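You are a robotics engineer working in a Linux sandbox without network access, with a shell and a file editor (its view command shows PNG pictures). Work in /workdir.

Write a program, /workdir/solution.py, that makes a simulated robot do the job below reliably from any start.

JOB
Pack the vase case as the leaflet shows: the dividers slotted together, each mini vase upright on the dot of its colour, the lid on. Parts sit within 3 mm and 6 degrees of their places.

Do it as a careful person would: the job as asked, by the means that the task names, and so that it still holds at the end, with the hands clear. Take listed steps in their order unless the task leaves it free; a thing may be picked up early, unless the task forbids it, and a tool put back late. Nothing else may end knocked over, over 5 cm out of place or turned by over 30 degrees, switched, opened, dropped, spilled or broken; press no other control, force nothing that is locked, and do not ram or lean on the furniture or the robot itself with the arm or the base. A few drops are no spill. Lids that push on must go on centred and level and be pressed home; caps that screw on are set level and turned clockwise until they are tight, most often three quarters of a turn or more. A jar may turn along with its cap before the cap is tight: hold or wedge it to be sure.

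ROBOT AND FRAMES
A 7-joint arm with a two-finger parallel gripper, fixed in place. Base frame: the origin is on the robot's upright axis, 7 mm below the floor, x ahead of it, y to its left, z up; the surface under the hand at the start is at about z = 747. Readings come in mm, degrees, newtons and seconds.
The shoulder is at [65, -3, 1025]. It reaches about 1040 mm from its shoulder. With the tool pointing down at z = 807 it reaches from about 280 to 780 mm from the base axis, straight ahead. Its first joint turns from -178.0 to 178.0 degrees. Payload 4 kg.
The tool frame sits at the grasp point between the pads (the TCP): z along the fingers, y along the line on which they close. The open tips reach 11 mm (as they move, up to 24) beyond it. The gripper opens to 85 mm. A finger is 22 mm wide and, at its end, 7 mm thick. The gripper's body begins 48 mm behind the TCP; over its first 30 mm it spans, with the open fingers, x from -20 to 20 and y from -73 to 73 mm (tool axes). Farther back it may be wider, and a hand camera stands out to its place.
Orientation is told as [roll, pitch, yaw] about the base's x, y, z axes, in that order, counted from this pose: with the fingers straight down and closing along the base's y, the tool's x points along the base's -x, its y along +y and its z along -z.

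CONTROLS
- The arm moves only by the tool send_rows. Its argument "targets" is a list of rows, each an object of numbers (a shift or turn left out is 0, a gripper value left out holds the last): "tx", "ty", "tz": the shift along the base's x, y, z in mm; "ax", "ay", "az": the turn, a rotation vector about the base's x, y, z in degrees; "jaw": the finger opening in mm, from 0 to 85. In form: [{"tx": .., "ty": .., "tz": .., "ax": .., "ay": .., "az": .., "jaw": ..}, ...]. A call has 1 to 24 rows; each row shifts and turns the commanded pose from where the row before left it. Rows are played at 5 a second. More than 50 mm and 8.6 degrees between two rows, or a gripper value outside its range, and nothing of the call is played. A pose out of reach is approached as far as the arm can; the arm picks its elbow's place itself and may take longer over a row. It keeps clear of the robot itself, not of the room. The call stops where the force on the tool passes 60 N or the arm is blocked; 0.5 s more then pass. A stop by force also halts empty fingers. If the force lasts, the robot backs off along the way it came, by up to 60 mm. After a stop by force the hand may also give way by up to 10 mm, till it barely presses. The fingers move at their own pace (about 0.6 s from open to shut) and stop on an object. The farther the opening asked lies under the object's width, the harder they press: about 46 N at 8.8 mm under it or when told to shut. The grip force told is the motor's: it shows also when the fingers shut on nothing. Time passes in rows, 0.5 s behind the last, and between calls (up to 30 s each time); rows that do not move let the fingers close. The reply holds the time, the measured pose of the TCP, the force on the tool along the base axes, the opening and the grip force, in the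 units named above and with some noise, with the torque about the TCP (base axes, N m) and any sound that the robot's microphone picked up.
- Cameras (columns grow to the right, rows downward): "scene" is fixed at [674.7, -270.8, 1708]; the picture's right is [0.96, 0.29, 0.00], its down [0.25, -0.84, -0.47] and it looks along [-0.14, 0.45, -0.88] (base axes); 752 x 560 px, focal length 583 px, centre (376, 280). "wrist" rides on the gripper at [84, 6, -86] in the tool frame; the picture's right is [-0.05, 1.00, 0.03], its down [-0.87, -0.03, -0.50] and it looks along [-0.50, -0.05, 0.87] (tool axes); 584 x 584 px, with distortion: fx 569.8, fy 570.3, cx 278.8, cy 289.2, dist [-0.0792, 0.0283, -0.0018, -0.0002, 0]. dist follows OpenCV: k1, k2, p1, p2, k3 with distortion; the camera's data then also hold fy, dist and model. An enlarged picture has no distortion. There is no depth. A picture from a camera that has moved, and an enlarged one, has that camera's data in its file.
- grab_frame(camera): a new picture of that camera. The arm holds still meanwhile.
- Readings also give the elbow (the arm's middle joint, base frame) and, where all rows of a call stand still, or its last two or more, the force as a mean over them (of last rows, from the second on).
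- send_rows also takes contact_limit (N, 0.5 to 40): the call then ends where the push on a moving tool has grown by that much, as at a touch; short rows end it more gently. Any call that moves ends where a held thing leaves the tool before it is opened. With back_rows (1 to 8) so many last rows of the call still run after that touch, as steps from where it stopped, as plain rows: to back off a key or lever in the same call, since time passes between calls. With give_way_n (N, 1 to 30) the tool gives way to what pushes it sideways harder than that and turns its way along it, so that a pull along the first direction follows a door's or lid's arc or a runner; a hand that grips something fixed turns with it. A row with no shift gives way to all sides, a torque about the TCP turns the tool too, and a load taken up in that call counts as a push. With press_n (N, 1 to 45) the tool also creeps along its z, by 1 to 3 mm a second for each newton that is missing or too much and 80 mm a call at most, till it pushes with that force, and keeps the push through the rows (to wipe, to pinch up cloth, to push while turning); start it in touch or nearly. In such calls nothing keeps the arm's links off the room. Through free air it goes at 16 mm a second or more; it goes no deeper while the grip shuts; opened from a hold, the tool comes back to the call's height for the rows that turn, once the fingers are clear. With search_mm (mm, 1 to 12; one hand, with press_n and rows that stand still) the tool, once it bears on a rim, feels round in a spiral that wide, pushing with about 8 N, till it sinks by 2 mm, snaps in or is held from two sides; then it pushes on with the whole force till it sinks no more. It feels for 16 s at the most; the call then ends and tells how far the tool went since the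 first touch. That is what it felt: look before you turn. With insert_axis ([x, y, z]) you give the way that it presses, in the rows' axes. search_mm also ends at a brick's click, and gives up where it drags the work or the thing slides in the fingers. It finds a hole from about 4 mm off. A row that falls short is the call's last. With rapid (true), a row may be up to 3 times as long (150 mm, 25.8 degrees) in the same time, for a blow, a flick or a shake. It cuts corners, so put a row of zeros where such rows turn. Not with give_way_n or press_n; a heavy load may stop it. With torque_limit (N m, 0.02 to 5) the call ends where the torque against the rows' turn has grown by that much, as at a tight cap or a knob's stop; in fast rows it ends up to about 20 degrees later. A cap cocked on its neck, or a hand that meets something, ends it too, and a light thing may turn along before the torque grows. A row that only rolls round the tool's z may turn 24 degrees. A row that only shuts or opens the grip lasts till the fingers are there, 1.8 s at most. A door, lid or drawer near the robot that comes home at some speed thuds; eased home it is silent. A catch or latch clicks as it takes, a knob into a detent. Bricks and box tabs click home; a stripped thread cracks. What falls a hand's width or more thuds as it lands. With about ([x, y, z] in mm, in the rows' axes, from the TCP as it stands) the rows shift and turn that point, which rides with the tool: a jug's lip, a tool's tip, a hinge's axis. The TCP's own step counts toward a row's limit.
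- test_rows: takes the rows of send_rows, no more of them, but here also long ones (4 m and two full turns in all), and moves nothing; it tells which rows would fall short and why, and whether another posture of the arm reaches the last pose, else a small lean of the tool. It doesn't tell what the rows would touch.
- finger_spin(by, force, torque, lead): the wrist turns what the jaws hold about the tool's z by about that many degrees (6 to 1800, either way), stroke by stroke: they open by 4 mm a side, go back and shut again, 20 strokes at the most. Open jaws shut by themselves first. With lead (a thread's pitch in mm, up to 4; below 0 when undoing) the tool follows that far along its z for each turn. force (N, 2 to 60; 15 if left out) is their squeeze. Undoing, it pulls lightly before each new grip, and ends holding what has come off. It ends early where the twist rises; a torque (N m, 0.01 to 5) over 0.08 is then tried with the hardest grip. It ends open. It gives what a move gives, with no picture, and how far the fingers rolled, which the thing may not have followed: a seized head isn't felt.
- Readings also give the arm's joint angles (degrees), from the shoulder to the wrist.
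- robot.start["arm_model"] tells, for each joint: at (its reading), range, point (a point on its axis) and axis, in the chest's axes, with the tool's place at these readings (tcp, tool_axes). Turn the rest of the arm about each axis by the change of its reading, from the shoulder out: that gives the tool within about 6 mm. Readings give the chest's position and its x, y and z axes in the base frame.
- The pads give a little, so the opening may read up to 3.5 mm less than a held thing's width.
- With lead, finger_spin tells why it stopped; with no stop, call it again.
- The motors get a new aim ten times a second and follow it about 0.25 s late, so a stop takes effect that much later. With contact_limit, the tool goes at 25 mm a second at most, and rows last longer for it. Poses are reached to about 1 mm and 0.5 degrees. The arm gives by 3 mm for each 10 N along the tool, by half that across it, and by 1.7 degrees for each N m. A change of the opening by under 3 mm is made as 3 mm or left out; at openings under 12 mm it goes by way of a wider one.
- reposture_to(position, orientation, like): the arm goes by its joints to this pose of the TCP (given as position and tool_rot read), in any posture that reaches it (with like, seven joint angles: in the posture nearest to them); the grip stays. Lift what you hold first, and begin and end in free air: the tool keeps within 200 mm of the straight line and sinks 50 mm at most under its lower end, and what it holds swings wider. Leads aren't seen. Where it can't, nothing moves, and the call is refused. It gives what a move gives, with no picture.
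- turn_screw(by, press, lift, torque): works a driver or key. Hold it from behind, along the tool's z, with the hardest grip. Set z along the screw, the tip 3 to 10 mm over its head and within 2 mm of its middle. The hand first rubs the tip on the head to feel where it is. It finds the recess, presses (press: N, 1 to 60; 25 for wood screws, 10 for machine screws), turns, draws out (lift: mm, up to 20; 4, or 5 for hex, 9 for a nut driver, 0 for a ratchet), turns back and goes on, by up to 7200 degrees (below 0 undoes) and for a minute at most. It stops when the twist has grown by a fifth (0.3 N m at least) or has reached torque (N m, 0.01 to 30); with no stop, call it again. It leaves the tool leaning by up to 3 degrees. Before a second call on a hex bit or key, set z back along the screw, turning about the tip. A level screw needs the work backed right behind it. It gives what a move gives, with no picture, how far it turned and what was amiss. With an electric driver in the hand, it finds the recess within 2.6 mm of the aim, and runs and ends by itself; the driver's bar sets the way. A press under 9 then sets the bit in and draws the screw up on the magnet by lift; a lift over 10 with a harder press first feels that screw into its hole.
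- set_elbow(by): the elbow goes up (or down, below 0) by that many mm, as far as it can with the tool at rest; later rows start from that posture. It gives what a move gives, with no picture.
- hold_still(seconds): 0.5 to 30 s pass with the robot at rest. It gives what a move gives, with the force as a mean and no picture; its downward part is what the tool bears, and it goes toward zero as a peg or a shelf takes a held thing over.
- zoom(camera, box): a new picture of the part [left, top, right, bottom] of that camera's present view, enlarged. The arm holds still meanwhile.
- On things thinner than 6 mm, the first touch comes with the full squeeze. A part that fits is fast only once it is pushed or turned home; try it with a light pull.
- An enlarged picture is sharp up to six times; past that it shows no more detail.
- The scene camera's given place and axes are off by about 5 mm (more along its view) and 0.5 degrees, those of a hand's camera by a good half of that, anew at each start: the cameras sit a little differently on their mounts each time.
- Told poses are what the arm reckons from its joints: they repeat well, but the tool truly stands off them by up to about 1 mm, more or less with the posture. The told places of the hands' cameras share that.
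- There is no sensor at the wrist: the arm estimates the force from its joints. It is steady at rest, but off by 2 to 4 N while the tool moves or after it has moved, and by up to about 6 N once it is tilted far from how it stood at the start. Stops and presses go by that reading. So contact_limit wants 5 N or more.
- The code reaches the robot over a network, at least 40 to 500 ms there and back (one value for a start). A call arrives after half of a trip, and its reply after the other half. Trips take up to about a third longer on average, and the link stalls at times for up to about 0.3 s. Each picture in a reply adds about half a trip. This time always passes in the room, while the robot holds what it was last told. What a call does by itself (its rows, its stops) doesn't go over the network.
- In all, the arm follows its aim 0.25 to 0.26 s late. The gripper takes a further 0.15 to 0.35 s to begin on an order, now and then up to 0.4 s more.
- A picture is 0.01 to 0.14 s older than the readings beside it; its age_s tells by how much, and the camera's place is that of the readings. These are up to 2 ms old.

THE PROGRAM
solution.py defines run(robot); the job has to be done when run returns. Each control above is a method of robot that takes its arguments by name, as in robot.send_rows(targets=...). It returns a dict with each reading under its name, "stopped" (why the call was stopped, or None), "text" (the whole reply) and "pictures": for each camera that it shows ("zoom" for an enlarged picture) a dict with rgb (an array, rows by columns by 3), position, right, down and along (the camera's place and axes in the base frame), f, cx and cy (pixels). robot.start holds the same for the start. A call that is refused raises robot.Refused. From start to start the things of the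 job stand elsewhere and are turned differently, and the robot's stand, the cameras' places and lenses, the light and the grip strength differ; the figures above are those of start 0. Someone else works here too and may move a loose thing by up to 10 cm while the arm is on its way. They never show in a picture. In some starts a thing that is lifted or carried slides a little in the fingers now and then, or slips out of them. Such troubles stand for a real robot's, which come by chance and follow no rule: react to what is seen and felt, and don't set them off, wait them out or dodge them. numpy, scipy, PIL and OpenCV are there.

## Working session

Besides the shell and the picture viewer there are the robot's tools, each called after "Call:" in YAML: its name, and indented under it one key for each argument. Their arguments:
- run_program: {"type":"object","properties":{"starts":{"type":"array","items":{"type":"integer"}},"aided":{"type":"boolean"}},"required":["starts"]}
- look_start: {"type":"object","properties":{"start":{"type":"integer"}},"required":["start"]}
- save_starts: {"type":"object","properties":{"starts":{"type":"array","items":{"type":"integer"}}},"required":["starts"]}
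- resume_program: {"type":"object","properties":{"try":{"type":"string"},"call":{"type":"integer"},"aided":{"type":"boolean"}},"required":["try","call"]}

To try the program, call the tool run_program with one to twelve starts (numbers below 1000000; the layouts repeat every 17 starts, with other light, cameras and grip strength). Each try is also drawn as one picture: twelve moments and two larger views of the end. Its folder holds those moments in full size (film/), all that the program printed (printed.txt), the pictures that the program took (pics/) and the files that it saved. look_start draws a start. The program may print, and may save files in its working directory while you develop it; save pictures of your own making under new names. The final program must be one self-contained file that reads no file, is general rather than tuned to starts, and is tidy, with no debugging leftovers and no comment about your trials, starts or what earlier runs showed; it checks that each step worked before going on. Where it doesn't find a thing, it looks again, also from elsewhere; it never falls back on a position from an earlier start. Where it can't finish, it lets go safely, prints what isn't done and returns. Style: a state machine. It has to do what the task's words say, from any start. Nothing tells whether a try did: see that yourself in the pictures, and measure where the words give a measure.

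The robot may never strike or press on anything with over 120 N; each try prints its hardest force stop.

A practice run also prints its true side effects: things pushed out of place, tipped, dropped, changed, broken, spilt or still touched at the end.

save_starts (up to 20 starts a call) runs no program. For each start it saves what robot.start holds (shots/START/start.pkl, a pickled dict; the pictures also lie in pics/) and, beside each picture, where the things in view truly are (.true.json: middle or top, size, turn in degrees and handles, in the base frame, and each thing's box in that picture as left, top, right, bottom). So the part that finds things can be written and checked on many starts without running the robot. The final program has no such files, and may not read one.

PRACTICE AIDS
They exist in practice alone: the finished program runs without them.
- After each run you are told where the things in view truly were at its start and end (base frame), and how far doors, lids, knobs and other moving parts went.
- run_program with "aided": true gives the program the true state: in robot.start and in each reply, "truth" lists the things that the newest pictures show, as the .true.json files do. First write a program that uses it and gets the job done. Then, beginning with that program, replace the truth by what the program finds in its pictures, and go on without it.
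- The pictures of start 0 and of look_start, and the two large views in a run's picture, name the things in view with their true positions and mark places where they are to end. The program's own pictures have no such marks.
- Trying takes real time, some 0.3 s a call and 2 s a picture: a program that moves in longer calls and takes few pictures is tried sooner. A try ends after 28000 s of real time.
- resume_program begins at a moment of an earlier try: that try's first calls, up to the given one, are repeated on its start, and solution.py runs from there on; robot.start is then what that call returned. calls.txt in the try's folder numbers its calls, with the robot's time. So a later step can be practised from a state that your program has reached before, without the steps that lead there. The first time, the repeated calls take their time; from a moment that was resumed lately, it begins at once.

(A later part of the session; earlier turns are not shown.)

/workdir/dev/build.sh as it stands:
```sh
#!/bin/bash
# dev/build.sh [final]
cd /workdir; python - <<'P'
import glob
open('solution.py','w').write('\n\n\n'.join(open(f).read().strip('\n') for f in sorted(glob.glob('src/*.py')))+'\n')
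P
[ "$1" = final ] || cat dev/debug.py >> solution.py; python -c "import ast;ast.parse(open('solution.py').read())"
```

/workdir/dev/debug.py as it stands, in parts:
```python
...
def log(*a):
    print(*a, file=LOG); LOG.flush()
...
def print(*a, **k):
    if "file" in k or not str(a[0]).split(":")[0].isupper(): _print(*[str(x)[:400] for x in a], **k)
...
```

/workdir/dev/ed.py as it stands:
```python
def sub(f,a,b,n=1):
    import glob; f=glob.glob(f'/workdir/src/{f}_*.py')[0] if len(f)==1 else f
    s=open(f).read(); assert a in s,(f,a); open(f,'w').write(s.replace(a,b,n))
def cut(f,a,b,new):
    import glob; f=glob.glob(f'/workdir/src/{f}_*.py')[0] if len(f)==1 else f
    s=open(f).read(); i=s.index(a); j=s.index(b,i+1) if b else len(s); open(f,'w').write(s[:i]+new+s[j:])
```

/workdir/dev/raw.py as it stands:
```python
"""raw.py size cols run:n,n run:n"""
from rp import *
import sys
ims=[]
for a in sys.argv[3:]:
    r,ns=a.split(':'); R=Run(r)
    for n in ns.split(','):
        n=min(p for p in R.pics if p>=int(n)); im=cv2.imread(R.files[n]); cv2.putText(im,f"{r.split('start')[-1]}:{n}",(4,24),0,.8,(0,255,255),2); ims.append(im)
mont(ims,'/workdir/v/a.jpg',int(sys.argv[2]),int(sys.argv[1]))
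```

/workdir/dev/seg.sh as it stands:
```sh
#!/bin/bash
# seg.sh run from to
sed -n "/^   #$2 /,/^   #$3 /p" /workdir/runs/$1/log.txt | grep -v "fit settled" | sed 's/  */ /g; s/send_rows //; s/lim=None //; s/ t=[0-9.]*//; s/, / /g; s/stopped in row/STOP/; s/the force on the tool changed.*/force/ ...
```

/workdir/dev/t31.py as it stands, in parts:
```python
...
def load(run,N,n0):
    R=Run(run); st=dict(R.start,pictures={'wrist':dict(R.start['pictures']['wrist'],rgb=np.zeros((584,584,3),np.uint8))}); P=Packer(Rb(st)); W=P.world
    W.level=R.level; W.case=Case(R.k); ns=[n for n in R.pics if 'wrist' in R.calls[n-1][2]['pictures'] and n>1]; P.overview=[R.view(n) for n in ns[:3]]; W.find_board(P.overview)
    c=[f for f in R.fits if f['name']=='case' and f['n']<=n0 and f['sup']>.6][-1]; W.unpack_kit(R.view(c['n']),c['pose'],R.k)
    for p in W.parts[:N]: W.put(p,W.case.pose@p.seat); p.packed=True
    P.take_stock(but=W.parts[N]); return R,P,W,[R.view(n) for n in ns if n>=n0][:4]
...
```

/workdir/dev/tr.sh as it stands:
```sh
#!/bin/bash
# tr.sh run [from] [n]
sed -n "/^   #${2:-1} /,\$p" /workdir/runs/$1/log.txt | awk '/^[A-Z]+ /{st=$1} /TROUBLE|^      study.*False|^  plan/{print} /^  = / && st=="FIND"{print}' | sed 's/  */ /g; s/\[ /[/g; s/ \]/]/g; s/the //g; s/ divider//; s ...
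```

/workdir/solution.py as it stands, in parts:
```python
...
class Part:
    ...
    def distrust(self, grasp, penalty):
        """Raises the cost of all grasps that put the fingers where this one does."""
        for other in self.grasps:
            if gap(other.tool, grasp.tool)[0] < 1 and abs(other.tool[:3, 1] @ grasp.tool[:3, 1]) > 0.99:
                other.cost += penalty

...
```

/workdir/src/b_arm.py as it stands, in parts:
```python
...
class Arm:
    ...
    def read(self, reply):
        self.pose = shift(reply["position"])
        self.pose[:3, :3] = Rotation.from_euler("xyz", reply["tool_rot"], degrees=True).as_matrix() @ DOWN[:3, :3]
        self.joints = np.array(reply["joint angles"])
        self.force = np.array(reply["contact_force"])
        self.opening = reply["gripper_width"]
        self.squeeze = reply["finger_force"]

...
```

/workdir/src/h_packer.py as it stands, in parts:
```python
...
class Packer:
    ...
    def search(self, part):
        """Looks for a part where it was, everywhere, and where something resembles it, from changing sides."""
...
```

```bash
cd /workdir; cat dev/x5.py; dev/tr.sh 049_start187 300 30 | tail -16; echo; dev/tr.sh 049_start188 200 60 | tail -22
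```

```text
KINDS, LASTPART = (Divider,), 3
class Packer(Packer):
    def choose(self):
        if all(p.packed for p in self.world.parts[:LASTPART]): log('CHOOSE lid'); return State.DONE
        return super().choose()
    def carry(self):
        part,arm,W=self.part,self.arm,self.world
        if not hasattr(self,'rng'): self.rng=np.random.default_rng(int(abs(W.case.pose[0,3])*1000)); self.had=set()
        rng=self.rng; first=part not in self.had; self.had.add(part)
        if not first or not isinstance(part,KINDS): return super().carry()
        poses=[arm.aim]
        for g in self.planner.route(shift(Z*part.hover)@self.goal(),self.moving_points()): poses+=arm.line(poses[-1],g,25)
        k=int(rng.integers(1,len(poses)-2)); jaw=arm.jaw
        if k>18: arm.play(poses[1:k-10]); poses=poses[k-11:]; k=11
        way=poses[:k+3]; steps=[np.r_[place_of(b)-place_of(a),turn_of(b@inverse(a))] for a,b in zip(way,way[1:])]
        r=self.robot.send_rows(targets=[dict(zip(ROW_KEYS,s.tolist()),jaw=float(jaw+(13 if i>=k-1 else 0))) for i,s in enumerate(steps)])
        arm.read(r); arm.aim=arm.stopping_point(way) if r['stopped'] else way[-1]; arm.set_jaw(jaw+13); arm.set_jaw(jaw)
        log('DROP',part.name,len(self.robot.calls),place_of(arm.pose@self.in_hand))
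        raise Trouble(f"DROP {part.name} {k}/{len(poses)}")
 #413 grasp: out of reach
 plan [33 -0 38] pitch 0 w 2 bank -16 True [494 177 761]
 = second [302 368 803] ERR [-0 -0 0] yaw 0 lean 94/90
 #429 grasp: out of reach
 plan [33 -0 38] pitch 0 w 2 bank -16 True [494 177 761]
 = second [302 368 803] ERR [-0 -0 0] yaw 0 lean 94/90
 #453 grasp: out of reach
 plan [33 -0 38] pitch 0 w 2 bank -16 True [494 177 761]
 = second [302 368 803] ERR [-0 -0 0] yaw 0 lean 94/90
 #469 grasp: out of reach
 plan [33 -0 38] pitch 0 w 2 bank -16 True [494 177 761]
 = second [302 368 803] ERR [-0 -0 0] yaw 0 lean 94/90
 #485 grasp: out of reach
 plan [33 -0 38] pitch 0 w 2 bank -16 True [494 177 761]
 = second [302 368 803] ERR [-0 -0 0] yaw 0 lean 94/90
 #509 grasp: out of reach

 = second [577 366 749] ERR [-0 0 -1] yaw -0 lean 31/32
 #612 push: second cannot be pushed to an edge
 = second [577 366 749] ERR [0 0 -1] yaw -0 lean 31/32
 #623 push: second cannot be pushed to an edge
 = second [577 366 750] ERR [0 0 -0] yaw -0 lean 31/32
 #642 push: second cannot be pushed to an edge
 = second [577 366 749] ERR [0 0 -1] yaw -0 lean 31/32
 #653 push: second cannot be pushed to an edge
 = second [577 366 749] ERR [0 0 -0] yaw -0 lean 31/32
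 #664 push: second cannot be pushed to an edge
 = second [576 366 749] ERR [-0 0 -0] yaw -0 lean 31/32
 #683 push: second cannot be pushed to an edge
 = second [577 366 749] ERR [-0 0 -1] yaw -0 lean 31/32
 #694 push: second cannot be pushed to an edge
 = second [576 366 749] ERR [-0 0 -0] yaw -0 lean 31/32
 #705 push: second cannot be pushed to an edge
 = second [577 366 750] ERR [0 0 -0] yaw -0 lean 31/32
 #724 push: second cannot be pushed to an edge
 = second [577 366 749] ERR [0 0 -1] yaw -0 lean 31/32
 #735 push: second cannot be pushed to an edge
 = second [577 366 749] ERR [0 0 -0] yaw -0 lean 31/32
 #746 push: second cannot be pushed to an edge
```

```bash
cd /workdir; dev/seg.sh 049_start187 425 432 150; python - <<'P'
import pickle
st,calls=pickle.load(open('runs/049_start187/calls.pkl','rb'))
print(calls[428][2]['text'])
P
cd dev; python raw.py 400 3 049_start188:$(grep -o "#[0-9]* pic" ../runs/049_start188/log.txt | tr -d '#a-z ' | awk '$1>735' | head -3 | paste -sd,)
```

```text
 #425 pic 107
 #426 n=16 p=[263.7 328.1 958.8] r=[0.0 18.1 -125.0] F=[0.5 -2.3 -0.2] w=85.2 0.0N 
 #427 pic 108
 fit discover_in_space white sup 0.93 shown 1.00 n 546 d [-0.06 0.04 0.27] [0.05 0.03 0.11]
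 study second short divider True 0.94
 #428 reposture_to n=0 p=[263.6 327.8 957.8] r=[0.0 18.1 -125.0] F=[0.0 -2.2 -0.3] w=85.2 0.0N 
 = second short divider [302.4 368.91 803.57] ERR [-0.56 -0.6 0.34] yaw 0.1 lean 94.9/90
GRASP second short divider cpu 196
 #429 n=24 p=[238.6 319.5 975.3] r=[-12.4 -56.1 32.9] F=[-0.8 -3.5 0.2] w=24.5 0.1N 
 TROUBLE #429 grasp: the arm did not arrive: out of reach
 plan [33. -0. 38.22] pitch 0 w 2.0 bank -16 True [494.35 177.22 761.97]
RECOVER second short divider cpu 197
 #430 n=1 p=[238.8 319.5 975.2] r=[-12.3 -56.1 32.6] F=[-0.7 -3.5 0.2] w=24.5 0.0N 
 #431 n=1 p=[238.8 319.5 975.3] r=[-12.2 -56.1 32.6] F=[-0.8 -3.5 0.3] w=24.5 0.0N 
 #432 n=4 p=[238.8 319.5 975.2] r=[-12.3 -56.1 32.6] F=[-0.8 -3.6 0.2] w=24.5 0.1N 
t: 996.0
position: [238.6, 319.5, 975.3]
tool_rot: [-12.4, -56.1, 32.9]
contact_force: [-0.8, -3.5, 0.2]
torque: [0.4, -0.08, 0.23]
gripper_width: 24.5
finger_force: 0.1
joint angles: [90.3, 17.4, -18.8, 138.5, 77.4, 65.4, 35.9]
elbow: [65.1, 124.0, 1426.9]
out of reach, approached as far as the arm can: row 23 (row 23: the arm would meet the robot's body; short by 1.0 mm and 4.0 degrees)
joints allow a turn about the tool's z of: [0.0, -140.0]
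chest position: [0.0, -0.1, 1024.8]
chest axes: [[1.0, 0.0, 0.0], [0.0, 1.0, 0.0], [0.0, 0.0, 1.0]]
```

View /workdir/v/a.jpg

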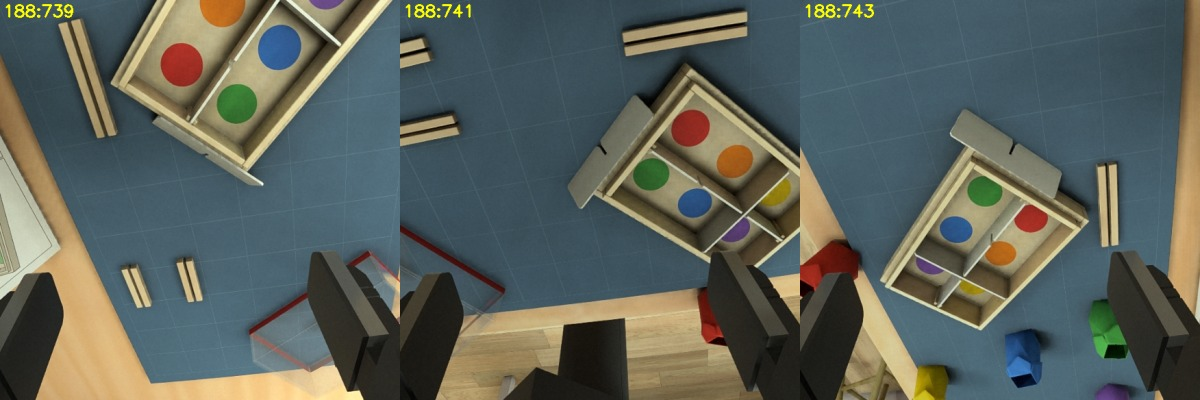

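```bash
cd /workdir/dev; cat t44.py; python t44.py 049:188/745 2>&1 | tail -12
```

```text
from t42 import *
run,n0=sys.argv[1].split('/')
for R,W,V,me,near,t,n,ok in cases(run.replace(':','_start')):
    if n<int(n0): continue
    st=dict(R.start,pictures={'wrist':dict(R.start['pictures']['wrist'],rgb=np.zeros((584,584,3),np.uint8))}); P=Packer(Rb(st)); pl=Planner(P.arm,W)
    print(n,W.discover_in_space(V,me,near),apply(inverse(W.board),me.shape.centre(me.pose)),W.board_half,W.pinned(me,me.pose),[p.name for p in W.parts if p.missing])
    holds=ranked((g.cost+pl.taking(me,g,me.pose),g) for g in me.grasps); print(len(holds),[(round(c),place_of(g.tool).round()) for c,g in holds[:3]])
    E=[g for g in me.grasps if g.width>5 and g.at(me.pose)[2,2]<-.8]; print(max(pl.room(g.at(me.pose),g.opened,me) for g in E),sum(P.arm.reaches(g.at(me.pose)) for g in E),len(E),[len(s) for s in me.stopovers(W)]); break
```

```bash
cd /workdir/dev; sed -i 's/    E=\[g for.*/    print(sorted([(round(pl.room(g.at(me.pose),g.opened,me),1),P.arm.reaches(g.at(me.pose)),g.bank,round(place_of(g.tool)[0]),round(g.width)) for g in me.grasps])[::-1][:12]); break/' t44.py; python t44.py 049:188/700 2>&1 | sed 's/np.float64//g; s/np\.//g' | tail -12
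```

```text
(no output)
```

```bash
cd /workdir/dev; cat t42.py | cut -c1-260; tail -12 rp.py | cut -c1-220
```

```text
"""all recorded divider studies: t42.py half(0/1) [filter]"""
from t31 import *
RUNS='021_start104 021_start107 021_start109 021_start114 021_start13 021_start8 022_start121 022_start13 022_start131 031_start13 035_start141 035_start142 035_start143 035_start145 038_start155 039_start162 039_start163 040_start170 040_start171 040_start172
def cases(run):
    R=Run(run); n=0; out=[]; seen=[]; eyes=[]
    for l in R.log.split('\n'):
        m=re.match(r'   #(\d+) pic',l)
        if m: n=int(m[1])
        m=re.match(r'      study (.* divider) (\w+)',l)
        if m: out.append((n,m[1],m[2]))
    W=World(R.level); W.case=Case(R.k); ns=[n for n in R.pics if 'wrist' in R.calls[n-1][2]['pictures'] and n>1]; O=[R.view(n) for n in ns[:3]]; W.find_board(O)
    for n,name,ok in out:
        vn=[k for k in ns if k<=n][-4:]; V=[R.view(k) for k in vn]
        if not V[-1].truth or any(norm(V[-1].eye-e)<8 for e in eyes): continue
        eyes.append(V[-1].eye)
        ax=(V[-1].pose@turn(X*7))[:3,2]; near=V[-1].eye+ax*(W.level+20-V[-1].eye[2])/ax[2]
        T={}
        for v in V:
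            for t in v.truth: T[t['name'],tuple(t['centre'])]=t
        T=list(T.values()); c=[f for f in R.fits if f['name']=='case' and f['n']<=n and f['sup']>.6 and f['who'] in ('follow','calibrate')][-1]; W.unpack_kit(R.view(c['n']),c['pose'],R.k)
        me=[p for p in W.parts if p.name==name][0]
        for p in W.parts:
            f=[f for f in R.fits if f['name']==p.name and f['n']<=n and f['sup']>.6 and (f['shown']>.3 or f['who']=='load')]
            if f and p is not me and (norm(p.shape.centre(f[-1]['pose'])-near)>150 or any(norm(p.shape.centre(f[-1]['pose'])-t['centre'])<8 for t in T)): W.put(p,f[-1]['pose']); p.packed=W.over_case(p)
        W.review(V[-1],but=me); W.find_stands(O+V)
        mine=[t for t in T if name.split()[-2] in t['name'] and all(norm(p.shape.centre(p.pose)-t['centre'])>8 for p in W.things(me,W.case)) and norm((t['centre']-near)[:2])<150]
        t=min(mine,key=lambda t:norm(t['centre']-near)) if mine else None
        key=np.r_[t['centre'] if t else near*0,near/8]
        if any(norm(key-k)<10 for k in seen): continue
        seen.append(key); yield R,W,V,me,near,t,n,ok
if __name__=='__main__':
  for run in [r for r in RUNS if re.search(sys.argv[2] if len(sys.argv)>2 else '',r)][int(sys.argv[1])::2]:
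    for R,W,V,me,near,t,n,ok in cases(run):
        t0=time.time(); S=[]; f=me.sightings_in_space
        me.sightings_in_space=lambda *a:(S.extend(f(*a)),list(S))[1]
        r=W.discover_in_space(V,me,near); err=lambda p:round(norm(me.shape.centre(p)-t['centre'])) if t else 99
        good=[s for s in S if err(s.pose)<=4]; bad=[s for s in S if err(s.pose)>12 and s.shown>.3 and not W.taken(me,s.pose)]
        fm=lambda L:'%.2f/%d'%max((s.support,s.merit) for s in L) if L else '-'
        print(run.replace('_start',':'),n,me.name[:2],'T%d'%t['tilt'] if t else 'none',('ok' if err(me.pose)<=4 else 'WRONG%d'%err(me.pose)) if r else 'MISS' if t else 'ok-',fm(good),fm(bad),f'{time.time()-t0:.0f}s',flush=True)
    n=t['name']; return 'case' if n=='vase case' else 'lid' if 'lid' in n else n.replace(' mini','') if ('mini' in n or 'divider' in n) else None
def truth_things(R,v,cache={}):
    out=[]
    for t in v.truth:
        n=tname(t)
        if n and t['tilt']<5:
            if (R.d,n) not in cache: cache[R.d,n]=R.shape(n)
            sh=cache[R.d,n]; out.append((n,sh,shift(t['centre'])@turn(Z*t['yaw'])@shift(-sh.middle)))
    return out
def mkpart(R,name):
    k=R.k; return Case(k) if name=='case' else Lid(k,None) if name=='lid' else Vase(name.split()[0],k,None) if 'vase' in name else Divider(name,k,None,'short' in name)
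def runs(pat): return [Run(os.path.basename(d)) for p in pat.split() for d in sorted(glob.glob(f'/workdir/runs/{p}*'))]
```

```bash
cd /workdir; dev/tr.sh 049_start188 200 60 | head -30 | grep -n -m3 "push\|577"; cd dev; sed -i 's/; break$//' t44.py; python t44.py 049:188/400 2>&1 | sed 's/np.float64//g; s/np\.//g' | tail -6
```

```text
15: = second [577 366 750] ERR [0 0 -0] yaw -0 lean 31/32
16: #519 push: second cannot be pushed to an edge
18: #530 push: second cannot be pushed to an edge
518 True [-70.59  18.81  14.27] [405.87 159.32] False []
0 []
[((-0.3), True_, -24, -43, 2), ((-0.3), False_, 0.0, -43, 2), ((-0.4), False_, -16, -43, 2), ((-1.8), False_, (-7.5), -43, 2), ((-2.2), True_, (3.0), -43, 2), ((-2.2), True_, (1.5), -43, 2), ((-2.2), False_, (0.0), -43, 2), ((-2.2), False_, (-1.5), -43, 2), ((-2.2), False_, (-3.0), -43, 2), ((-2.2), False_, (-4.5), -43, 2), ((-2.2), False_, (-6.0), -43, 2), ((-2.3), True_, (7.5), -43, 2)]
```

```bash
cd /workdir/dev; python - <<'P'
from ed import sub
sub('e','offsets = (25, 33, 18, 43) if self.crosswise else (12, 45, 58, 68)','offsets = (25, 33, 18, 43, 50) if self.crosswise else (12, 45, 58, 68, 75)')
sub('h','part.distrust(grasp, 10)\n','part.distrust(grasp, 10 + 5 * self.setbacks[part])\n')
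P
python t44.py 049:188/400 2>&1 | sed 's/np.float64//g; s/np\.//g' | tail -6 | cut -c1-300; cd ..; sed -i 's/^KINDS, LASTPART = .*/KINDS, LASTPART = (Vase, Lid), 10/; s/if not first or not isinstance(part,KINDS): return/if not first or not isinstance(part,KINDS) or rng.random()<.45: return/' dev/x5.py; dev/build.sh; cat dev/x5.py >> solution.py
```

```text
518 True [-70.59  18.81  14.27] [405.87 159.32] False []
6 [(160, array([-50.,   0.,  39.])), (177, array([-50.,   0.,  39.])), (179, array([-50.,   0.,  39.]))]
[((6.2), True_, -24, -50, 2), ((4.9), False_, 0.0, -50, 2), ((4.9), False_, -16, -50, 2), ((4.8), False_, (-6.0), -50, 2), ((4.8), False_, (-7.5), -50, 2), ((4.5), False_, (-4.5), -50, 2), ((4.0), True_, (1.5), -50, 2), ((4.0), True_, (0.0), -50, 2), ((4.0), False_, (-1.5), -50, 2), ((4.0), False_, 
```

Call:
run_program:
  starts: [340,343,346,349,352,355]
  aided: true

```text
start 340: the program ran to its end; ended at 1008 s after 472 calls; force stops 0; side effects: case orange was dropped, not set down; picture: runs/052_start340/film.png
truly, at the start (base frame, mm): vase case middle [475.0, 169.0, 772.0], turned -155.0 degrees; long divider middle [606.0, 319.0, 770.0], turned 131.0 degrees; short divider middle [444.0, 452.0, 770.0], turned 117.0 degrees; short divider middle [495.0, 483.0, 770.0], turned 146.0 degrees; red mini vase middle [715.0, 19.0, 783.0], turned -30.0 degrees; orange mini vase middle [775.0, 183.0, 783.0], turned -117.0 degrees; yellow mini vase middle [601.0, -50.0, 783.0], turned 179.0 degrees; green mini vase middle [612.0, 54.0, 783.0], turned -64.0 degrees; blue mini vase middle [822.0, 112.0, 783.0], turned 175.0 degrees; purple mini vase middle [604.0, 125.0, 783.0], turned -69.0 degrees; clear case lid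 middle [287.0, 450.0, 787.0], turned 124.0 degrees; blue project board middle [545.0, 268.0, 756.0], turned -51.0 degrees
truly, at the end (base frame, mm): vase case middle [475.0, 169.0, 772.0], turned -156.0 degrees; long divider middle [474.0, 169.0, 776.0], turned -156.0 degrees; short divider middle [452.0, 159.0, 776.0], turned -65.0 degrees; short divider middle [497.0, 179.0, 776.0], turned 100.0 degrees; red mini vase middle [715.0, 19.0, 783.0], turned -30.0 degrees; orange mini vase middle [532.0, 163.0, 792.0], turned -72.0 degrees; yellow mini vase middle [440.0, 126.0, 789.0], turned -155.0 degrees; green mini vase middle [612.0, 54.0, 783.0], turned -64.0 degrees; blue mini vase middle [822.0, 112.0, 783.0], turned 175.0 degrees; purple mini vase middle [604.0, 125.0, 783.0], turned -69.0 degrees; clear case lid middle [287.0, 450.0, 787.0], turned 124.0 degrees; blue project board middle [545.0, 268.0, 756.0], turned -51.0 degrees
Not done: second short divider, orange vase, red vase, purple vase, blue vase, green vase, lid

start 343: the program ran to its end; ended at 1905 s after 1036 calls; force stops 0; side effects: none; picture: runs/052_start343/film.png
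truly, at the start (base frame, mm): vase case middle [435.0, 126.0, 764.0], turned 135.0 degrees; long divider middle [640.0, 266.0, 763.0], turned 130.0 degrees; short divider middle [486.0, 382.0, 763.0], turned 129.0 degrees; short divider middle [534.0, 395.0, 763.0], turned 131.0 degrees; red mini vase middle [733.0, 63.0, 775.0], turned 172.0 degrees; orange mini vase middle [695.0, -4.0, 775.0], turned -107.0 degrees; yellow mini vase middle [504.0, 33.0, 775.0], turned 5.0 degrees; green mini vase middle [835.0, 15.0, 775.0], turned -124.0 degrees; blue mini vase middle [691.0, -190.0, 775.0], turned -99.0 degrees; purple mini vase middle [750.0, 156.0, 775.0], turned -41.0 degrees; clear case lid middle [347.0, 369.0, 779.0], turned -4.0 degrees; blue project board middle [569.0, 180.0, 748.0], turned -51.0 degrees; vase case leaflet middle [868.0, 309.0, 872.0], turned -53.0 degrees
truly, at the end (base frame, mm): vase case middle [436.0, 126.0, 764.0], turned 134.0 degrees; long divider middle [436.0, 126.0, 768.0], turned 134.0 degrees; short divider middle [453.0, 108.0, 768.0], turned -136.0 degrees; short divider middle [419.0, 144.0, 768.0], turned -128.0 degrees; red mini vase middle [452.0, 72.0, 781.0], turned -136.0 degrees; orange mini vase middle [419.0, 107.0, 781.0], turned -136.0 degrees; yellow mini vase middle [385.0, 145.0, 781.0], turned -43.0 degrees; green mini vase middle [835.0, 15.0, 775.0], turned -124.0 degrees; blue mini vase middle [536.0, 260.0, 775.0], turned 0.0 degrees; purple mini vase middle [418.0, 179.0, 781.0], turned -137.0 degrees; clear case lid middle [347.0, 369.0, 779.0], turned -4.0 degrees; blue project board middle [569.0, 180.0, 748.0], turned -51.0 degrees
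Not done: first short divider, blue vase, green vase, lid

start 346: the program ran to its end; ended at 2070 s after 1183 calls; force stops 0; side effects: none; picture: runs/052_start346/film.png
truly, at the start (base frame, mm): vase case middle [521.0, 270.0, 770.0], turned 145.0 degrees; long divider middle [529.0, 438.0, 768.0], turned 143.0 degrees; short divider middle [371.0, 542.0, 768.0], turned 140.0 degrees; short divider middle [408.0, 569.0, 768.0], turned 149.0 degrees; red mini vase middle [709.0, 331.0, 781.0], turned -152.0 degrees; orange mini vase middle [694.0, -9.0, 781.0], turned 14.0 degrees; yellow mini vase middle [682.0, 80.0, 781.0], turned -100.0 degrees; green mini vase middle [577.0, 111.0, 781.0], turned 155.0 degrees; blue mini vase middle [753.0, 243.0, 781.0], turned -91.0 degrees; purple mini vase middle [416.0, 221.0, 781.0], turned 125.0 degrees; clear case lid middle [297.0, 438.0, 785.0], turned -15.0 degrees; blue project board middle [494.0, 358.0, 753.0], turned -40.0 degrees
truly, at the end (base frame, mm): vase case middle [521.0, 271.0, 770.0], turned 145.0 degrees; long divider middle [521.0, 271.0, 774.0], turned 145.0 degrees; short divider middle [541.0, 257.0, 774.0], turned 54.0 degrees; short divider middle [500.0, 285.0, 774.0], turned -125.0 degrees; red mini vase middle [548.0, 222.0, 786.0], turned -125.0 degrees; orange mini vase middle [506.0, 250.0, 786.0], turned 145.0 degrees; yellow mini vase middle [466.0, 279.0, 786.0], turned -35.0 degrees; green mini vase middle [576.0, 263.0, 786.0], turned 55.0 degrees; blue mini vase middle [535.0, 291.0, 786.0], turned -35.0 degrees; purple mini vase middle [494.0, 320.0, 786.0], turned 145.0 degrees; clear case lid middle [521.0, 271.0, 808.0], turned -35.0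 degrees; blue project board middle [494.0, 358.0, 753.0], turned -40.0 degrees; vase case leaflet middle [684.0, 616.0, 878.0], turned -49.0 degrees

start 349: the program ran to its end; ended at 1440 s after 783 calls; force stops 0; side effects: none; picture: runs/052_start349/film.png
truly, at the start (base frame, mm): vase case middle [470.0, 264.0, 776.0], turned -131.0 degrees; long divider middle [605.0, 354.0, 774.0], turned 132.0 degrees; short divider middle [449.0, 503.0, 774.0], turned 130.0 degrees; short divider middle [489.0, 517.0, 774.0], turned 142.0 degrees; red mini vase middle [628.0, 145.0, 787.0], turned -21.0 degrees; orange mini vase middle [734.0, -47.0, 787.0], turned 121.0 degrees; yellow mini vase middle [601.0, -9.0, 787.0], turned 150.0 degrees; green mini vase middle [641.0, 77.0, 787.0], turned -7.0 degrees; blue mini vase middle [795.0, 113.0, 787.0], turned 100.0 degrees; purple mini vase middle [712.0, 301.0, 787.0], turned 20.0 degrees; clear case lid middle [333.0, 376.0, 791.0], turned -97.0 degrees
truly, at the end (base frame, mm): vase case middle [470.0, 264.0, 776.0], turned -131.0 degrees; long divider middle [470.0, 265.0, 780.0], turned 49.0 degrees; short divider middle [487.0, 284.0, 780.0], turned -41.0 degrees; short divider middle [453.0, 245.0, 780.0], turned 138.0 degrees; red mini vase middle [524.0, 287.0, 793.0], turned -41.0 degrees; orange mini vase middle [489.0, 247.0, 793.0], turned 139.0 degrees; yellow mini vase middle [455.0, 209.0, 793.0], turned 138.0 degrees; green mini vase middle [484.0, 321.0, 793.0], turned -42.0 degrees; blue mini vase middle [450.0, 282.0, 793.0], turned -42.0 degrees; purple mini vase middle [417.0, 243.0, 793.0], turned -41.0 degrees; clear case lid middle [470.0, 265.0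, 815.0], turned -131.0 degrees; blue project board middle [541.0, 295.0, 758.0], turned -50.0 degrees; vase case leaflet middle [842.0, 433.0, 883.0], turned -59.0 degrees

start 352: the program ran to its end; ended at 1538 s after 917 calls; force stops 0; side effects: none; picture: runs/052_start352/film.png
truly, at the start (base frame, mm): vase case middle [489.0, 387.0, 763.0], turned 49.0 degrees; long divider middle [615.0, 432.0, 761.0], turned 138.0 degrees; short divider middle [470.0, 548.0, 761.0], turned 140.0 degrees; short divider middle [494.0, 563.0, 761.0], turned 126.0 degrees; red mini vase middle [640.0, 108.0, 774.0], turned -79.0 degrees; orange mini vase middle [881.0, 124.0, 774.0], turned 79.0 degrees; yellow mini vase middle [825.0, 155.0, 774.0], turned 31.0 degrees; green mini vase middle [702.0, 320.0, 774.0], turned 57.0 degrees; blue mini vase middle [605.0, 261.0, 774.0], turned 4.0 degrees; purple mini vase middle [732.0, 66.0, 774.0], turned -109.0 degrees; clear case lid middle [279.0, 506.0, 778.0], turned 16.0 degrees
truly, at the end (base frame, mm): vase case middle [490.0, 387.0, 763.0], turned 49.0 degrees; long divider middle [491.0, 387.0, 767.0], turned -131.0 degrees; short divider middle [507.0, 406.0, 767.0], turned -41.0 degrees; short divider middle [475.0, 368.0, 767.0], turned 139.0 degrees; red mini vase middle [439.0, 365.0, 780.0], turned -41.0 degrees; orange mini vase middle [472.0, 403.0, 780.0], turned 139.0 degrees; yellow mini vase middle [505.0, 440.0, 780.0], turned -41.0 degrees; green mini vase middle [476.0, 333.0, 780.0], turned 138.0 degrees; blue mini vase middle [509.0, 370.0, 780.0], turned -131.0 degrees; purple mini vase middle [541.0, 407.0, 780.0], turned -41.0 degrees; clear case lid middle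 [490.0, 386.0, 801.0], turned -131.0 degrees; blue project board middle [549.0, 345.0, 746.0], turned -48.0 degrees; vase case leaflet middle [769.0, 588.0, 871.0], turned -45.0 degrees

start 355: the program ran to its end; ended at 1856 s after 1089 calls; force stops 0; side effects: none; picture: runs/052_start355/film.png
truly, at the start (base frame, mm): vase case middle [467.0, 211.0, 769.0], turned -143.0 degrees; long divider middle [586.0, 325.0, 767.0], turned 136.0 degrees; short divider middle [387.0, 440.0, 767.0], turned 120.0 degrees; short divider middle [435.0, 476.0, 767.0], turned 142.0 degrees; red mini vase middle [632.0, 28.0, 780.0], turned 18.0 degrees; orange mini vase middle [727.0, 201.0, 780.0], turned -33.0 degrees; yellow mini vase middle [703.0, -112.0, 780.0], turned -101.0 degrees; green mini vase middle [813.0, 100.0, 780.0], turned -83.0 degrees; blue mini vase middle [768.0, 11.0, 780.0], turned -136.0 degrees; purple mini vase middle [681.0, 284.0, 780.0], turned 177.0 degrees; clear case lid middle [320.0, 359.0, 785.0], turned 142.0 degrees; blue project board middle [517.0, 253.0, 752.0], turned -44.0 degrees
truly, at the end (base frame, mm): vase case middle [467.0, 212.0, 769.0], turned -143.0 degrees; long divider middle [467.0, 212.0, 773.0], turned 37.0 degrees; short divider middle [447.0, 197.0, 773.0], turned -53.0 degrees; short divider middle [488.0, 227.0, 773.0], turned 127.0 degrees; red mini vase middle [524.0, 223.0, 786.0], turned -53.0 degrees; orange mini vase middle [482.0, 189.0, 786.0], turned -54.0 degrees; yellow mini vase middle [440.0, 162.0, 786.0], turned -51.0 degrees; green mini vase middle [493.0, 265.0, 786.0], turned -143.0 degrees; blue mini vase middle [452.0, 233.0, 786.0], turned -143.0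 degrees; purple mini vase middle [410.0, 201.0, 786.0], turned 37.0 degrees; clear case lid middle [467.0, 212.0, 808.0], turned -143.0 degrees; blue project board middle [517.0, 253.0, 752.0], turned -44.0 degrees; vase case leaflet middle [731.0, 490.0, 876.0], turned -33.0 degrees
```

```bash
cd /workdir; grep -c "^DROP" runs/052_*/log.txt | tr '\n' ' '; grep "^DROP" runs/052_start34[03]/log.txt | cut -c10-; dev/tr.sh 052_start340 150 26; echo; dev/tr.sh 052_start343 560 36
```

```text
runs/052_start340/log.txt:1 runs/052_start343/log.txt:2 runs/052_start346/log.txt:6 runs/052_start349/log.txt:2 runs/052_start352/log.txt:4 runs/052_start355/log.txt:6 start340/log.txt:DROP orange vase 227 [485.59 146.57 833.86]
start343/log.txt:DROP yellow vase 171 [381.5  141.9  825.67]
start343/log.txt:DROP orange vase 324 [418.6  108.79 815.77]
 plan [0 0 54] pitch 0 w 42 bank 0 True [439 125 761]
 = orange vase [775 182 755] ERR [0 -0 -0] yaw 0 lean 0/0
 #180 grasp: orange vase is no longer where it was
 plan [-3 -3 55] pitch 15 w 42 bank 0 True [485 146 761]
 = orange vase [708 248 755] ERR [0 -0 -0] yaw -0 lean 0/0
 plan [0 0 54] pitch 0 w 42 bank 0 True [485 146 761]
 #227 carry: DROP orange vase 12/17
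 #242 check: second does not sit right
 = orange vase [509 157 778] ERR [0 -0 -0] yaw 16 lean 61/62
 #255 grasp: hand has no room to take orange vase
 = orange vase [509 157 778] ERR [0 -0 -0] yaw 16 lean 61/62
 #266 grasp: hand has no room to take orange vase
 = orange vase [509 157 778] ERR [0 -0 -0] yaw 16 lean 60/62
 #285 grasp: hand has no room to take orange vase
 = orange vase [509 157 778] ERR [0 -0 -0] yaw 15 lean 61/62
 #296 grasp: hand has no room to take orange vase
 = orange vase [509 157 778] ERR [0 -0 -0] yaw 17 lean 61/62
 #307 grasp: hand has no room to take orange vase
 = orange vase [509 157 778] ERR [0 -0 -0] yaw 16 lean 60/62
 #326 grasp: hand has no room to take orange vase
 = orange vase [509 157 778] ERR [0 -0 -0] yaw 16 lean 61/62
 #337 grasp: hand has no room to take orange vase
 = orange vase [509 157 778] ERR [0 -0 -0] yaw 16 lean 61/62
 #348 grasp: hand has no room to take orange vase
 = orange vase [509 157 778] ERR [0 -0 -0] yaw 17 lean 60/62
 #367 grasp: hand has no room to take orange vase

 plan [0 0 53] pitch 0 w 42 bank 0 True [452 72 754]
 = purple vase [750 155 748] ERR [0 -0 0] yaw -0 lean 0/0
 plan [0 0 53] pitch 0 w 42 bank 0 True [419 177 754]
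 = blue vase [690 -190 748] ERR [-0 -0 0] yaw 0 lean 0/0
 plan [0 0 53] pitch 0 w 42 bank 0 True [453 142 754]
 #725 seat: case is no longer where it was
 #760 check: first does not sit right
 = first [417 143 754] ERR [-1 -0 0] yaw 0 lean 0/2
 #773 push: first cannot be pushed to an edge
 = first [417 143 754] ERR [-1 -0 0] yaw 0 lean 0/2
 #784 push: first cannot be pushed to an edge
 = first [416 145 754] ERR [-1 0 0] yaw -0 lean 6/2
 #803 push: first cannot be pushed to an edge
 = first [417 142 754] ERR [-1 -1 0] yaw 0 lean 0/2
 #814 push: first cannot be pushed to an edge
 = first [417 142 754] ERR [-1 -1 0] yaw 0 lean 0/2
 #825 push: first cannot be pushed to an edge
 = first [417 143 754] ERR [-1 -0 0] yaw 0 lean 0/2
 #844 push: first cannot be pushed to an edge
 = first [417 143 754] ERR [-1 -0 0] yaw 0 lean 0/2
 #856 push: first cannot be pushed to an edge
 = first [417 143 754] ERR [-1 -0 0] yaw 0 lean 0/2
 #867 push: first cannot be pushed to an edge
 = first [417 142 754] ERR [-1 -1 0] yaw -0 lean 0/2
 #886 push: first cannot be pushed to an edge
 = first [417 143 754] ERR [-1 -0 0] yaw 0 lean 0/2
 #898 push: first cannot be pushed to an edge
 = first [417 143 754] ERR [-1 -0 0] yaw 0 lean 0/2
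 #909 push: first cannot be pushed to an edge
 = first [417 142 754] ERR [-1 -1 0] yaw 0 lean 0/2
 #928 push: first cannot be pushed to an edge
 = first [417 143 754] ERR [-1 -0 0] yaw 0 lean 0/2
 #940 push: first cannot be pushed to an edge
 = first [418 143 754] ERR [-0 -0 0] yaw 0 lean 0/2
 #951 push: first cannot be pushed to an edge
 = first [418 143 754] ERR [-1 -0 0] yaw -0 lean 0/2
```

```bash
cd /workdir; dev/seg.sh 052_start343 712 762 125 | grep -v "^ \(review\|fit\)" | awk '/n=1 p=/{k=substr($3,1,6) substr($4,1,3) substr($5,1,3); if (k==p) next; p=k} {print}' | head -70; cd dev; python raw.py 400 3 052_start343:$(grep -o "#[0-9]* pic" ../runs/052_start343/log.txt | tr -d '#a-z ' | awk '$1>712 && $1<762' | head -6 | paste -sd,)
```

```text
 #712 n=24 lim=6.0 p=[453.1 140.7 831.2] r=[0.0 0.6 89.5] F=[1.4 1.6 0.7] w=42.4 1.7N 
 #713 n=16 lim=6.0 p=[453.3 141.1 807.9] r=[0.0 0.5 89.5] F=[0.3 1.6 3.7] w=42.4 2.3N 
 #714 n=1 lim=6.0 p=[453.2 140.9 807.0] r=[0.0 0.6 89.5] F=[0.4 1.6 4.5] w=42.0 2.5N 
 #715 n=1 lim=6.0 p=[453.1 140.8 805.5] r=[0.0 0.6 89.5] F=[0.5 1.7 4.6] w=42.0 2.0N 
 #716 n=1 lim=6.0 p=[453.2 141.3 804.5] r=[0.0 0.5 89.5] F=[0.2 1.6 5.7] w=42.0 2.1N 
 #717 pic 107
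 load blue est [-9.09 -0.07 -1.08] [ 0.27 -11.45 -0.2 ] sup 0.75 true [-1.16 -0.31 -4.07] 0 /10.9 
 confirm case sup 0.58 shown 0.29 d [ 0. -0.1 0.1] [-0. 0. 0.1]
 follow case sup 0.58 shown 0.29 d [ 0. -0.1 0.1] [-0. 0. 0.1]
 #718 n=3 p=[453.3 139.3 806.8] r=[0.4 11.5 88.9] F=[0.9 1.6 0.4] w=42.0 1.5N 
 #719 n=2 lim=6.0 p=[453.4 140.4 804.2] r=[0.4 11.5 88.9] F=[-0.3 0.6 2.9] w=42.0 1.6N 
 #720 n=1 lim=6.0 p=[453.6 140.2 803.5] r=[0.4 11.5 88.9] F=[-0.9 1.1 5.4] w=42.0 1.8N 
 #721 n=1 lim=6.0 p=[453.7 140.3 803.2] r=[0.3 11.5 88.9] F=[-1.6 0.8 8.2] w=42.4 2.5N 
 #722 pic 108
 load blue est [-3.31 -0.09 -5.16] [ 0.24 -11.54 0.31] sup 0.82 true [-3.95 -1.1 -5.55] 0 /0.2 
 confirm case sup 0.65 shown 0.37 d [-0.4 0.2 -0.1] [-0. -0. -0.1]
 follow case sup 0.65 shown 0.37 d [-0.4 0.2 -0.1] [-0. -0. -0.1]
 #723 n=3 p=[453.1 143.5 804.5] r=[0.3 11.6 89.4] F=[1.3 -0.4 1.5] w=42.0 1.5N 
 #724 n=2 lim=6.0 p=[453.2 143.9 803.4] r=[0.3 11.6 89.4] F=[0.1 1.4 3.8] w=42.0 2.0N STOP 2: force
 #725 pic 109
 load blue est [-3.11 0.23 -5.99] [ -0.22 -12.21 -0.39] sup 0.73 true [-3.72 -0.52 -5.55] 0 /1.0 
 confirm case sup 0.49 shown 0.46 d [ 0.2 -0.1 0.1] [ 0. -0. 0.1]
 follow case sup 0.49 shown 0.46 d [ 0.2 -0.1 0.1] [ 0. -0. 0.1]
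 spot case sup 0.50 shown 0.46 d [-0.5 0.8 0.8] [-0.4 0.2 -1.1]
 spot case sup 0.50 shown 0.46 d [-0.5 0.6 1.1] [-0.5 0.3 -1. ]
 spot case sup 0.35 shown 0.39 d [-0. -0. -0.1] [-0.1 0.1 -0. ]
 spot case sup 0.33 shown 0.41 d [0.1 0.1 0.3] [0.2 0.1 0. ]
 TROUBLE #725 seat: the case is no longer where it was
 seated [-0.74 -0.63 -0. ] [ 0. -0. 0.62]
RECOVER blue vase cpu 103
 #726 n=1 p=[453.2 143.9 803.4] r=[0.3 11.6 89.4] F=[0.1 1.5 3.9] w=42.0 1.4N 
 #731 n=4 p=[453.0 144.1 833.3] r=[0.3 11.5 89.4] F=[0.6 1.1 -0.1] w=42.0 1.4N 
CARRY blue vase cpu 103
 #732 n=20 p=[472.4 133.5 1023.6] r=[-1.1 0.5 -156.9] F=[-1.3 2.5 -0.6] w=42.0 1.4N 
 #733 pic 110
 load blue est [-3.49 -0.15 -5.79] [ 0.57 -12.35 0.56] sup 0.96 true [-3.67 -0.08 -4.81] 11 /12.1 
 #734 n=18 p=[384.4 440.1 1143.8] r=[-0.6 8.7 -121.0] F=[1.4 -0.2 -0.6] w=42.0 1.5N 
 #735 pic 111
 load blue est [-3.32 -0.05 -6.2 ] [ 0.67 -12.16 0.72] sup 0.98 true [-3.26 -0.25 -4.8 ] 3 /3.9 
 #736 n=18 p=[588.6 182.6 1143.8] r=[-0.3 8.6 -155.8] F=[0.6 1.1 -1.0] w=42.0 1.3N 
 #737 pic 112
 load blue est [-3.1 -0.13 -6.43] [ 0.62 -12.53 0.59] sup 0.81 true [-3.99 -0.51 -5.38] 3 /4.2 
 #738 n=16 p=[718.6 -67.3 1141.8] r=[0.3 18.3 179.6] F=[-1.2 -0.6 0.4] w=42.0 1.6N 
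 #739 pic 113
 load blue est [-3.07 -0.22 -6.51] [ 0.59 -12.5 0.38] sup 0.87 true [-3.4 -0.14 -4.59] 7 /5.6 
 spot case sup 0.83 shown 0.92 d [0. 0. 0.] [0. 0. 0.]
 #740 n=19 p=[459.8 129.5 999.6] r=[-1.2 0.8 -156.8] F=[0.8 0.5 1.2] w=42.0 1.5N 
 #741 pic 114
 load blue est [-3.33 -0.18 -6.02] [ 0.54 -12.59 0.45] sup 0.95 true [-3.3 -0.03 -4.87] 11 /12.1 
 follow case sup 0.81 shown 0.91 d [ 0.1 0. -0. ] [ 0. 0. -0.]
 #742 n=12 p=[535.0 259.4 857.4] r=[0.7 12.6 -134.4] F=[0.2 1.0 1.6] w=42.0 1.3N 
 #743 n=1 p=[534.9 259.2 858.0] r=[0.7 12.7 -134.4] F=[0.1 1.1 1.2] w=42.0 1.5N 
 #745 n=1 p=[534.9 259.1 857.9] r=[0.7 12.7 -134.4] F=[0.0 0.9 1.2] w=42.0 1.2N 
 #747 pic 115
 load blue est [-0.21 0.02 0.34] [-0.02 0.46 0.04] sup 0.96 true [ 0.11 -0.56 1.5 ] 1 /0.4 
 = blue vase [536.2 259.23 809.42] ERR [ 0.01 -0.79 1.07] yaw 0.1 lean 0.4/1
 = case [435.96 125.14 748.38] ERR [-0.04 -0.86 0.62] yaw 0.1 lean 0.0/0
SEAT blue vase cpu 110
 #748 n=2 p=[535.3 259.6 854.8] r=[0.8 12.2 -134.3] F=[-0.6 1.1 1.4] w=42.0 1.4N 
 #749 n=24 lim=6.0 p=[534.6 259.5 818.6] r=[0.8 12.2 -134.4] F=[1.0 -0.7 1.4] w=42.0 1.6N 
 #750 n=15 lim=6.0 p=[535.1 259.5 797.6] r=[0.8 12.2 -134.4] F=[1.1 1.1 4.0] w=42.0 2.0N 
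 seated [ 0.15 -1.06 0.58] [-0.19 0.09 -0.01]
RELEASE blue vase cpu 110
 #751 n=1 p=[535.1 259.5 797.5] r=[0.8 12.2 -134.4] F=[1.6 1.3 4.4] w=42.0 2.0N 
 #752 n=1 p=[535.2 259.5 796.4] r=[0.8 12.2 -134.4] F=[1.2 2.0 2.2] w=48.8 0.0N 
 #753 n=7 p=[527.2 252.1 846.1] r=[0.8 12.3 -134.4] F=[0.8 0.4 -1.0] w=48.8 0.1N 
CHECK blue vase cpu 110
 #754 n=9 p=[460.1 129.9 998.5] r=[-1.4 0.4 -157.0] F=[0.6 1.7 1.8] w=48.8 0.1N 
 #755 n=1 p=[460.3 129.8 998.6] r=[-1.4 0.4 -157.0] F=[0.6 1.7 1.7] w=84.7 0.1N 
 #756 pic 116
```

View /workdir/v/a.jpg

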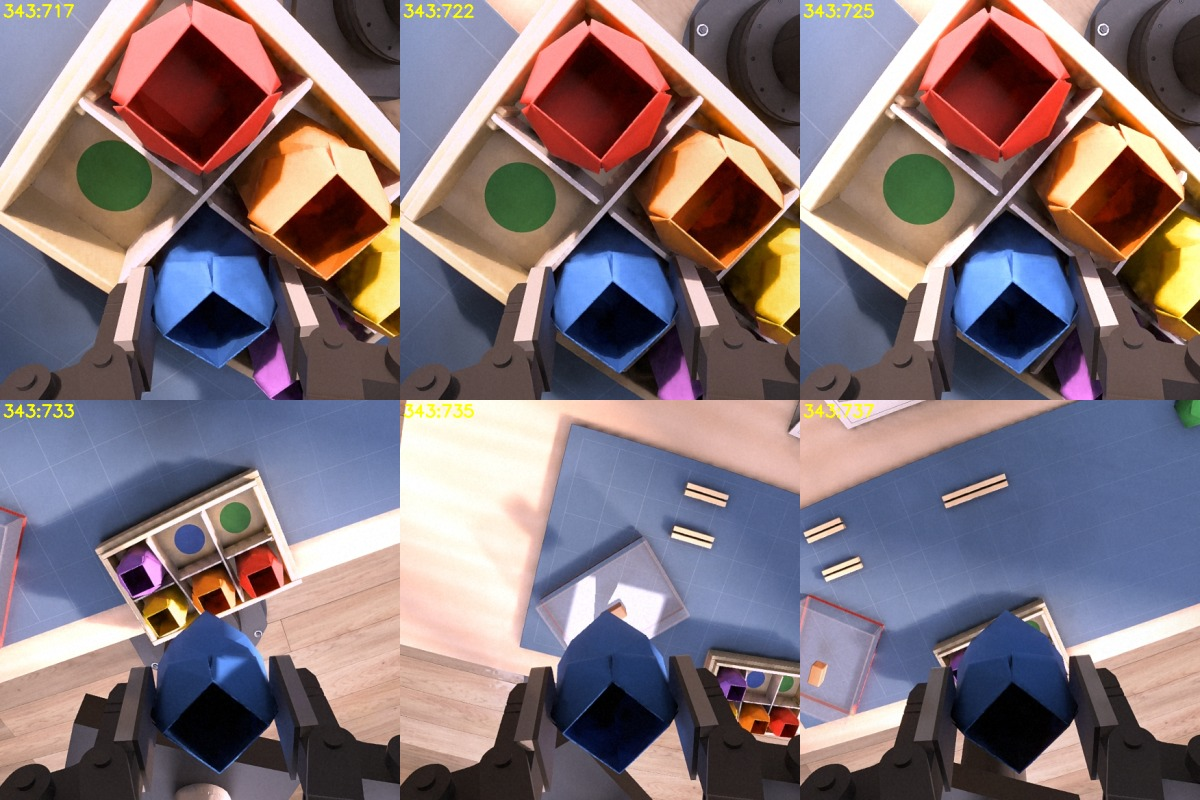

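```bash
cd /workdir; python - <<'P'
import re,glob,numpy as np
E=[]
for f in glob.glob('runs/05[012]*/log.txt')+glob.glob('runs/039*/log.txt'):
    for m in re.finditer(r'^CARRY \w+ vase.*?\n(.*?)(?=^[A-Z])',open(f).read(),re.S|re.M):
        e=re.search(r'= \w+ vase \[.*?\] ERR \[(.*?)\]',m[1])
        if e and 'load' in m[1] and 'TROUBLE' not in m[1]: E.append(np.array(e[1].split(),float))
E=np.array(E); print(len(E),np.percentile(E[:,2],[0,2,10,50,90,98,100]).round(1))
P
cd dev; python raw.py 400 3 052_start340:$(grep -o "#[0-9]* pic" ../runs/052_start340/log.txt | tr -d '#a-z ' | awk '$1>243' | head -3 | paste -sd,)
```

```text
209 [-4.  -2.5 -1.1  0.4  1.4  2.2  6.2]
```

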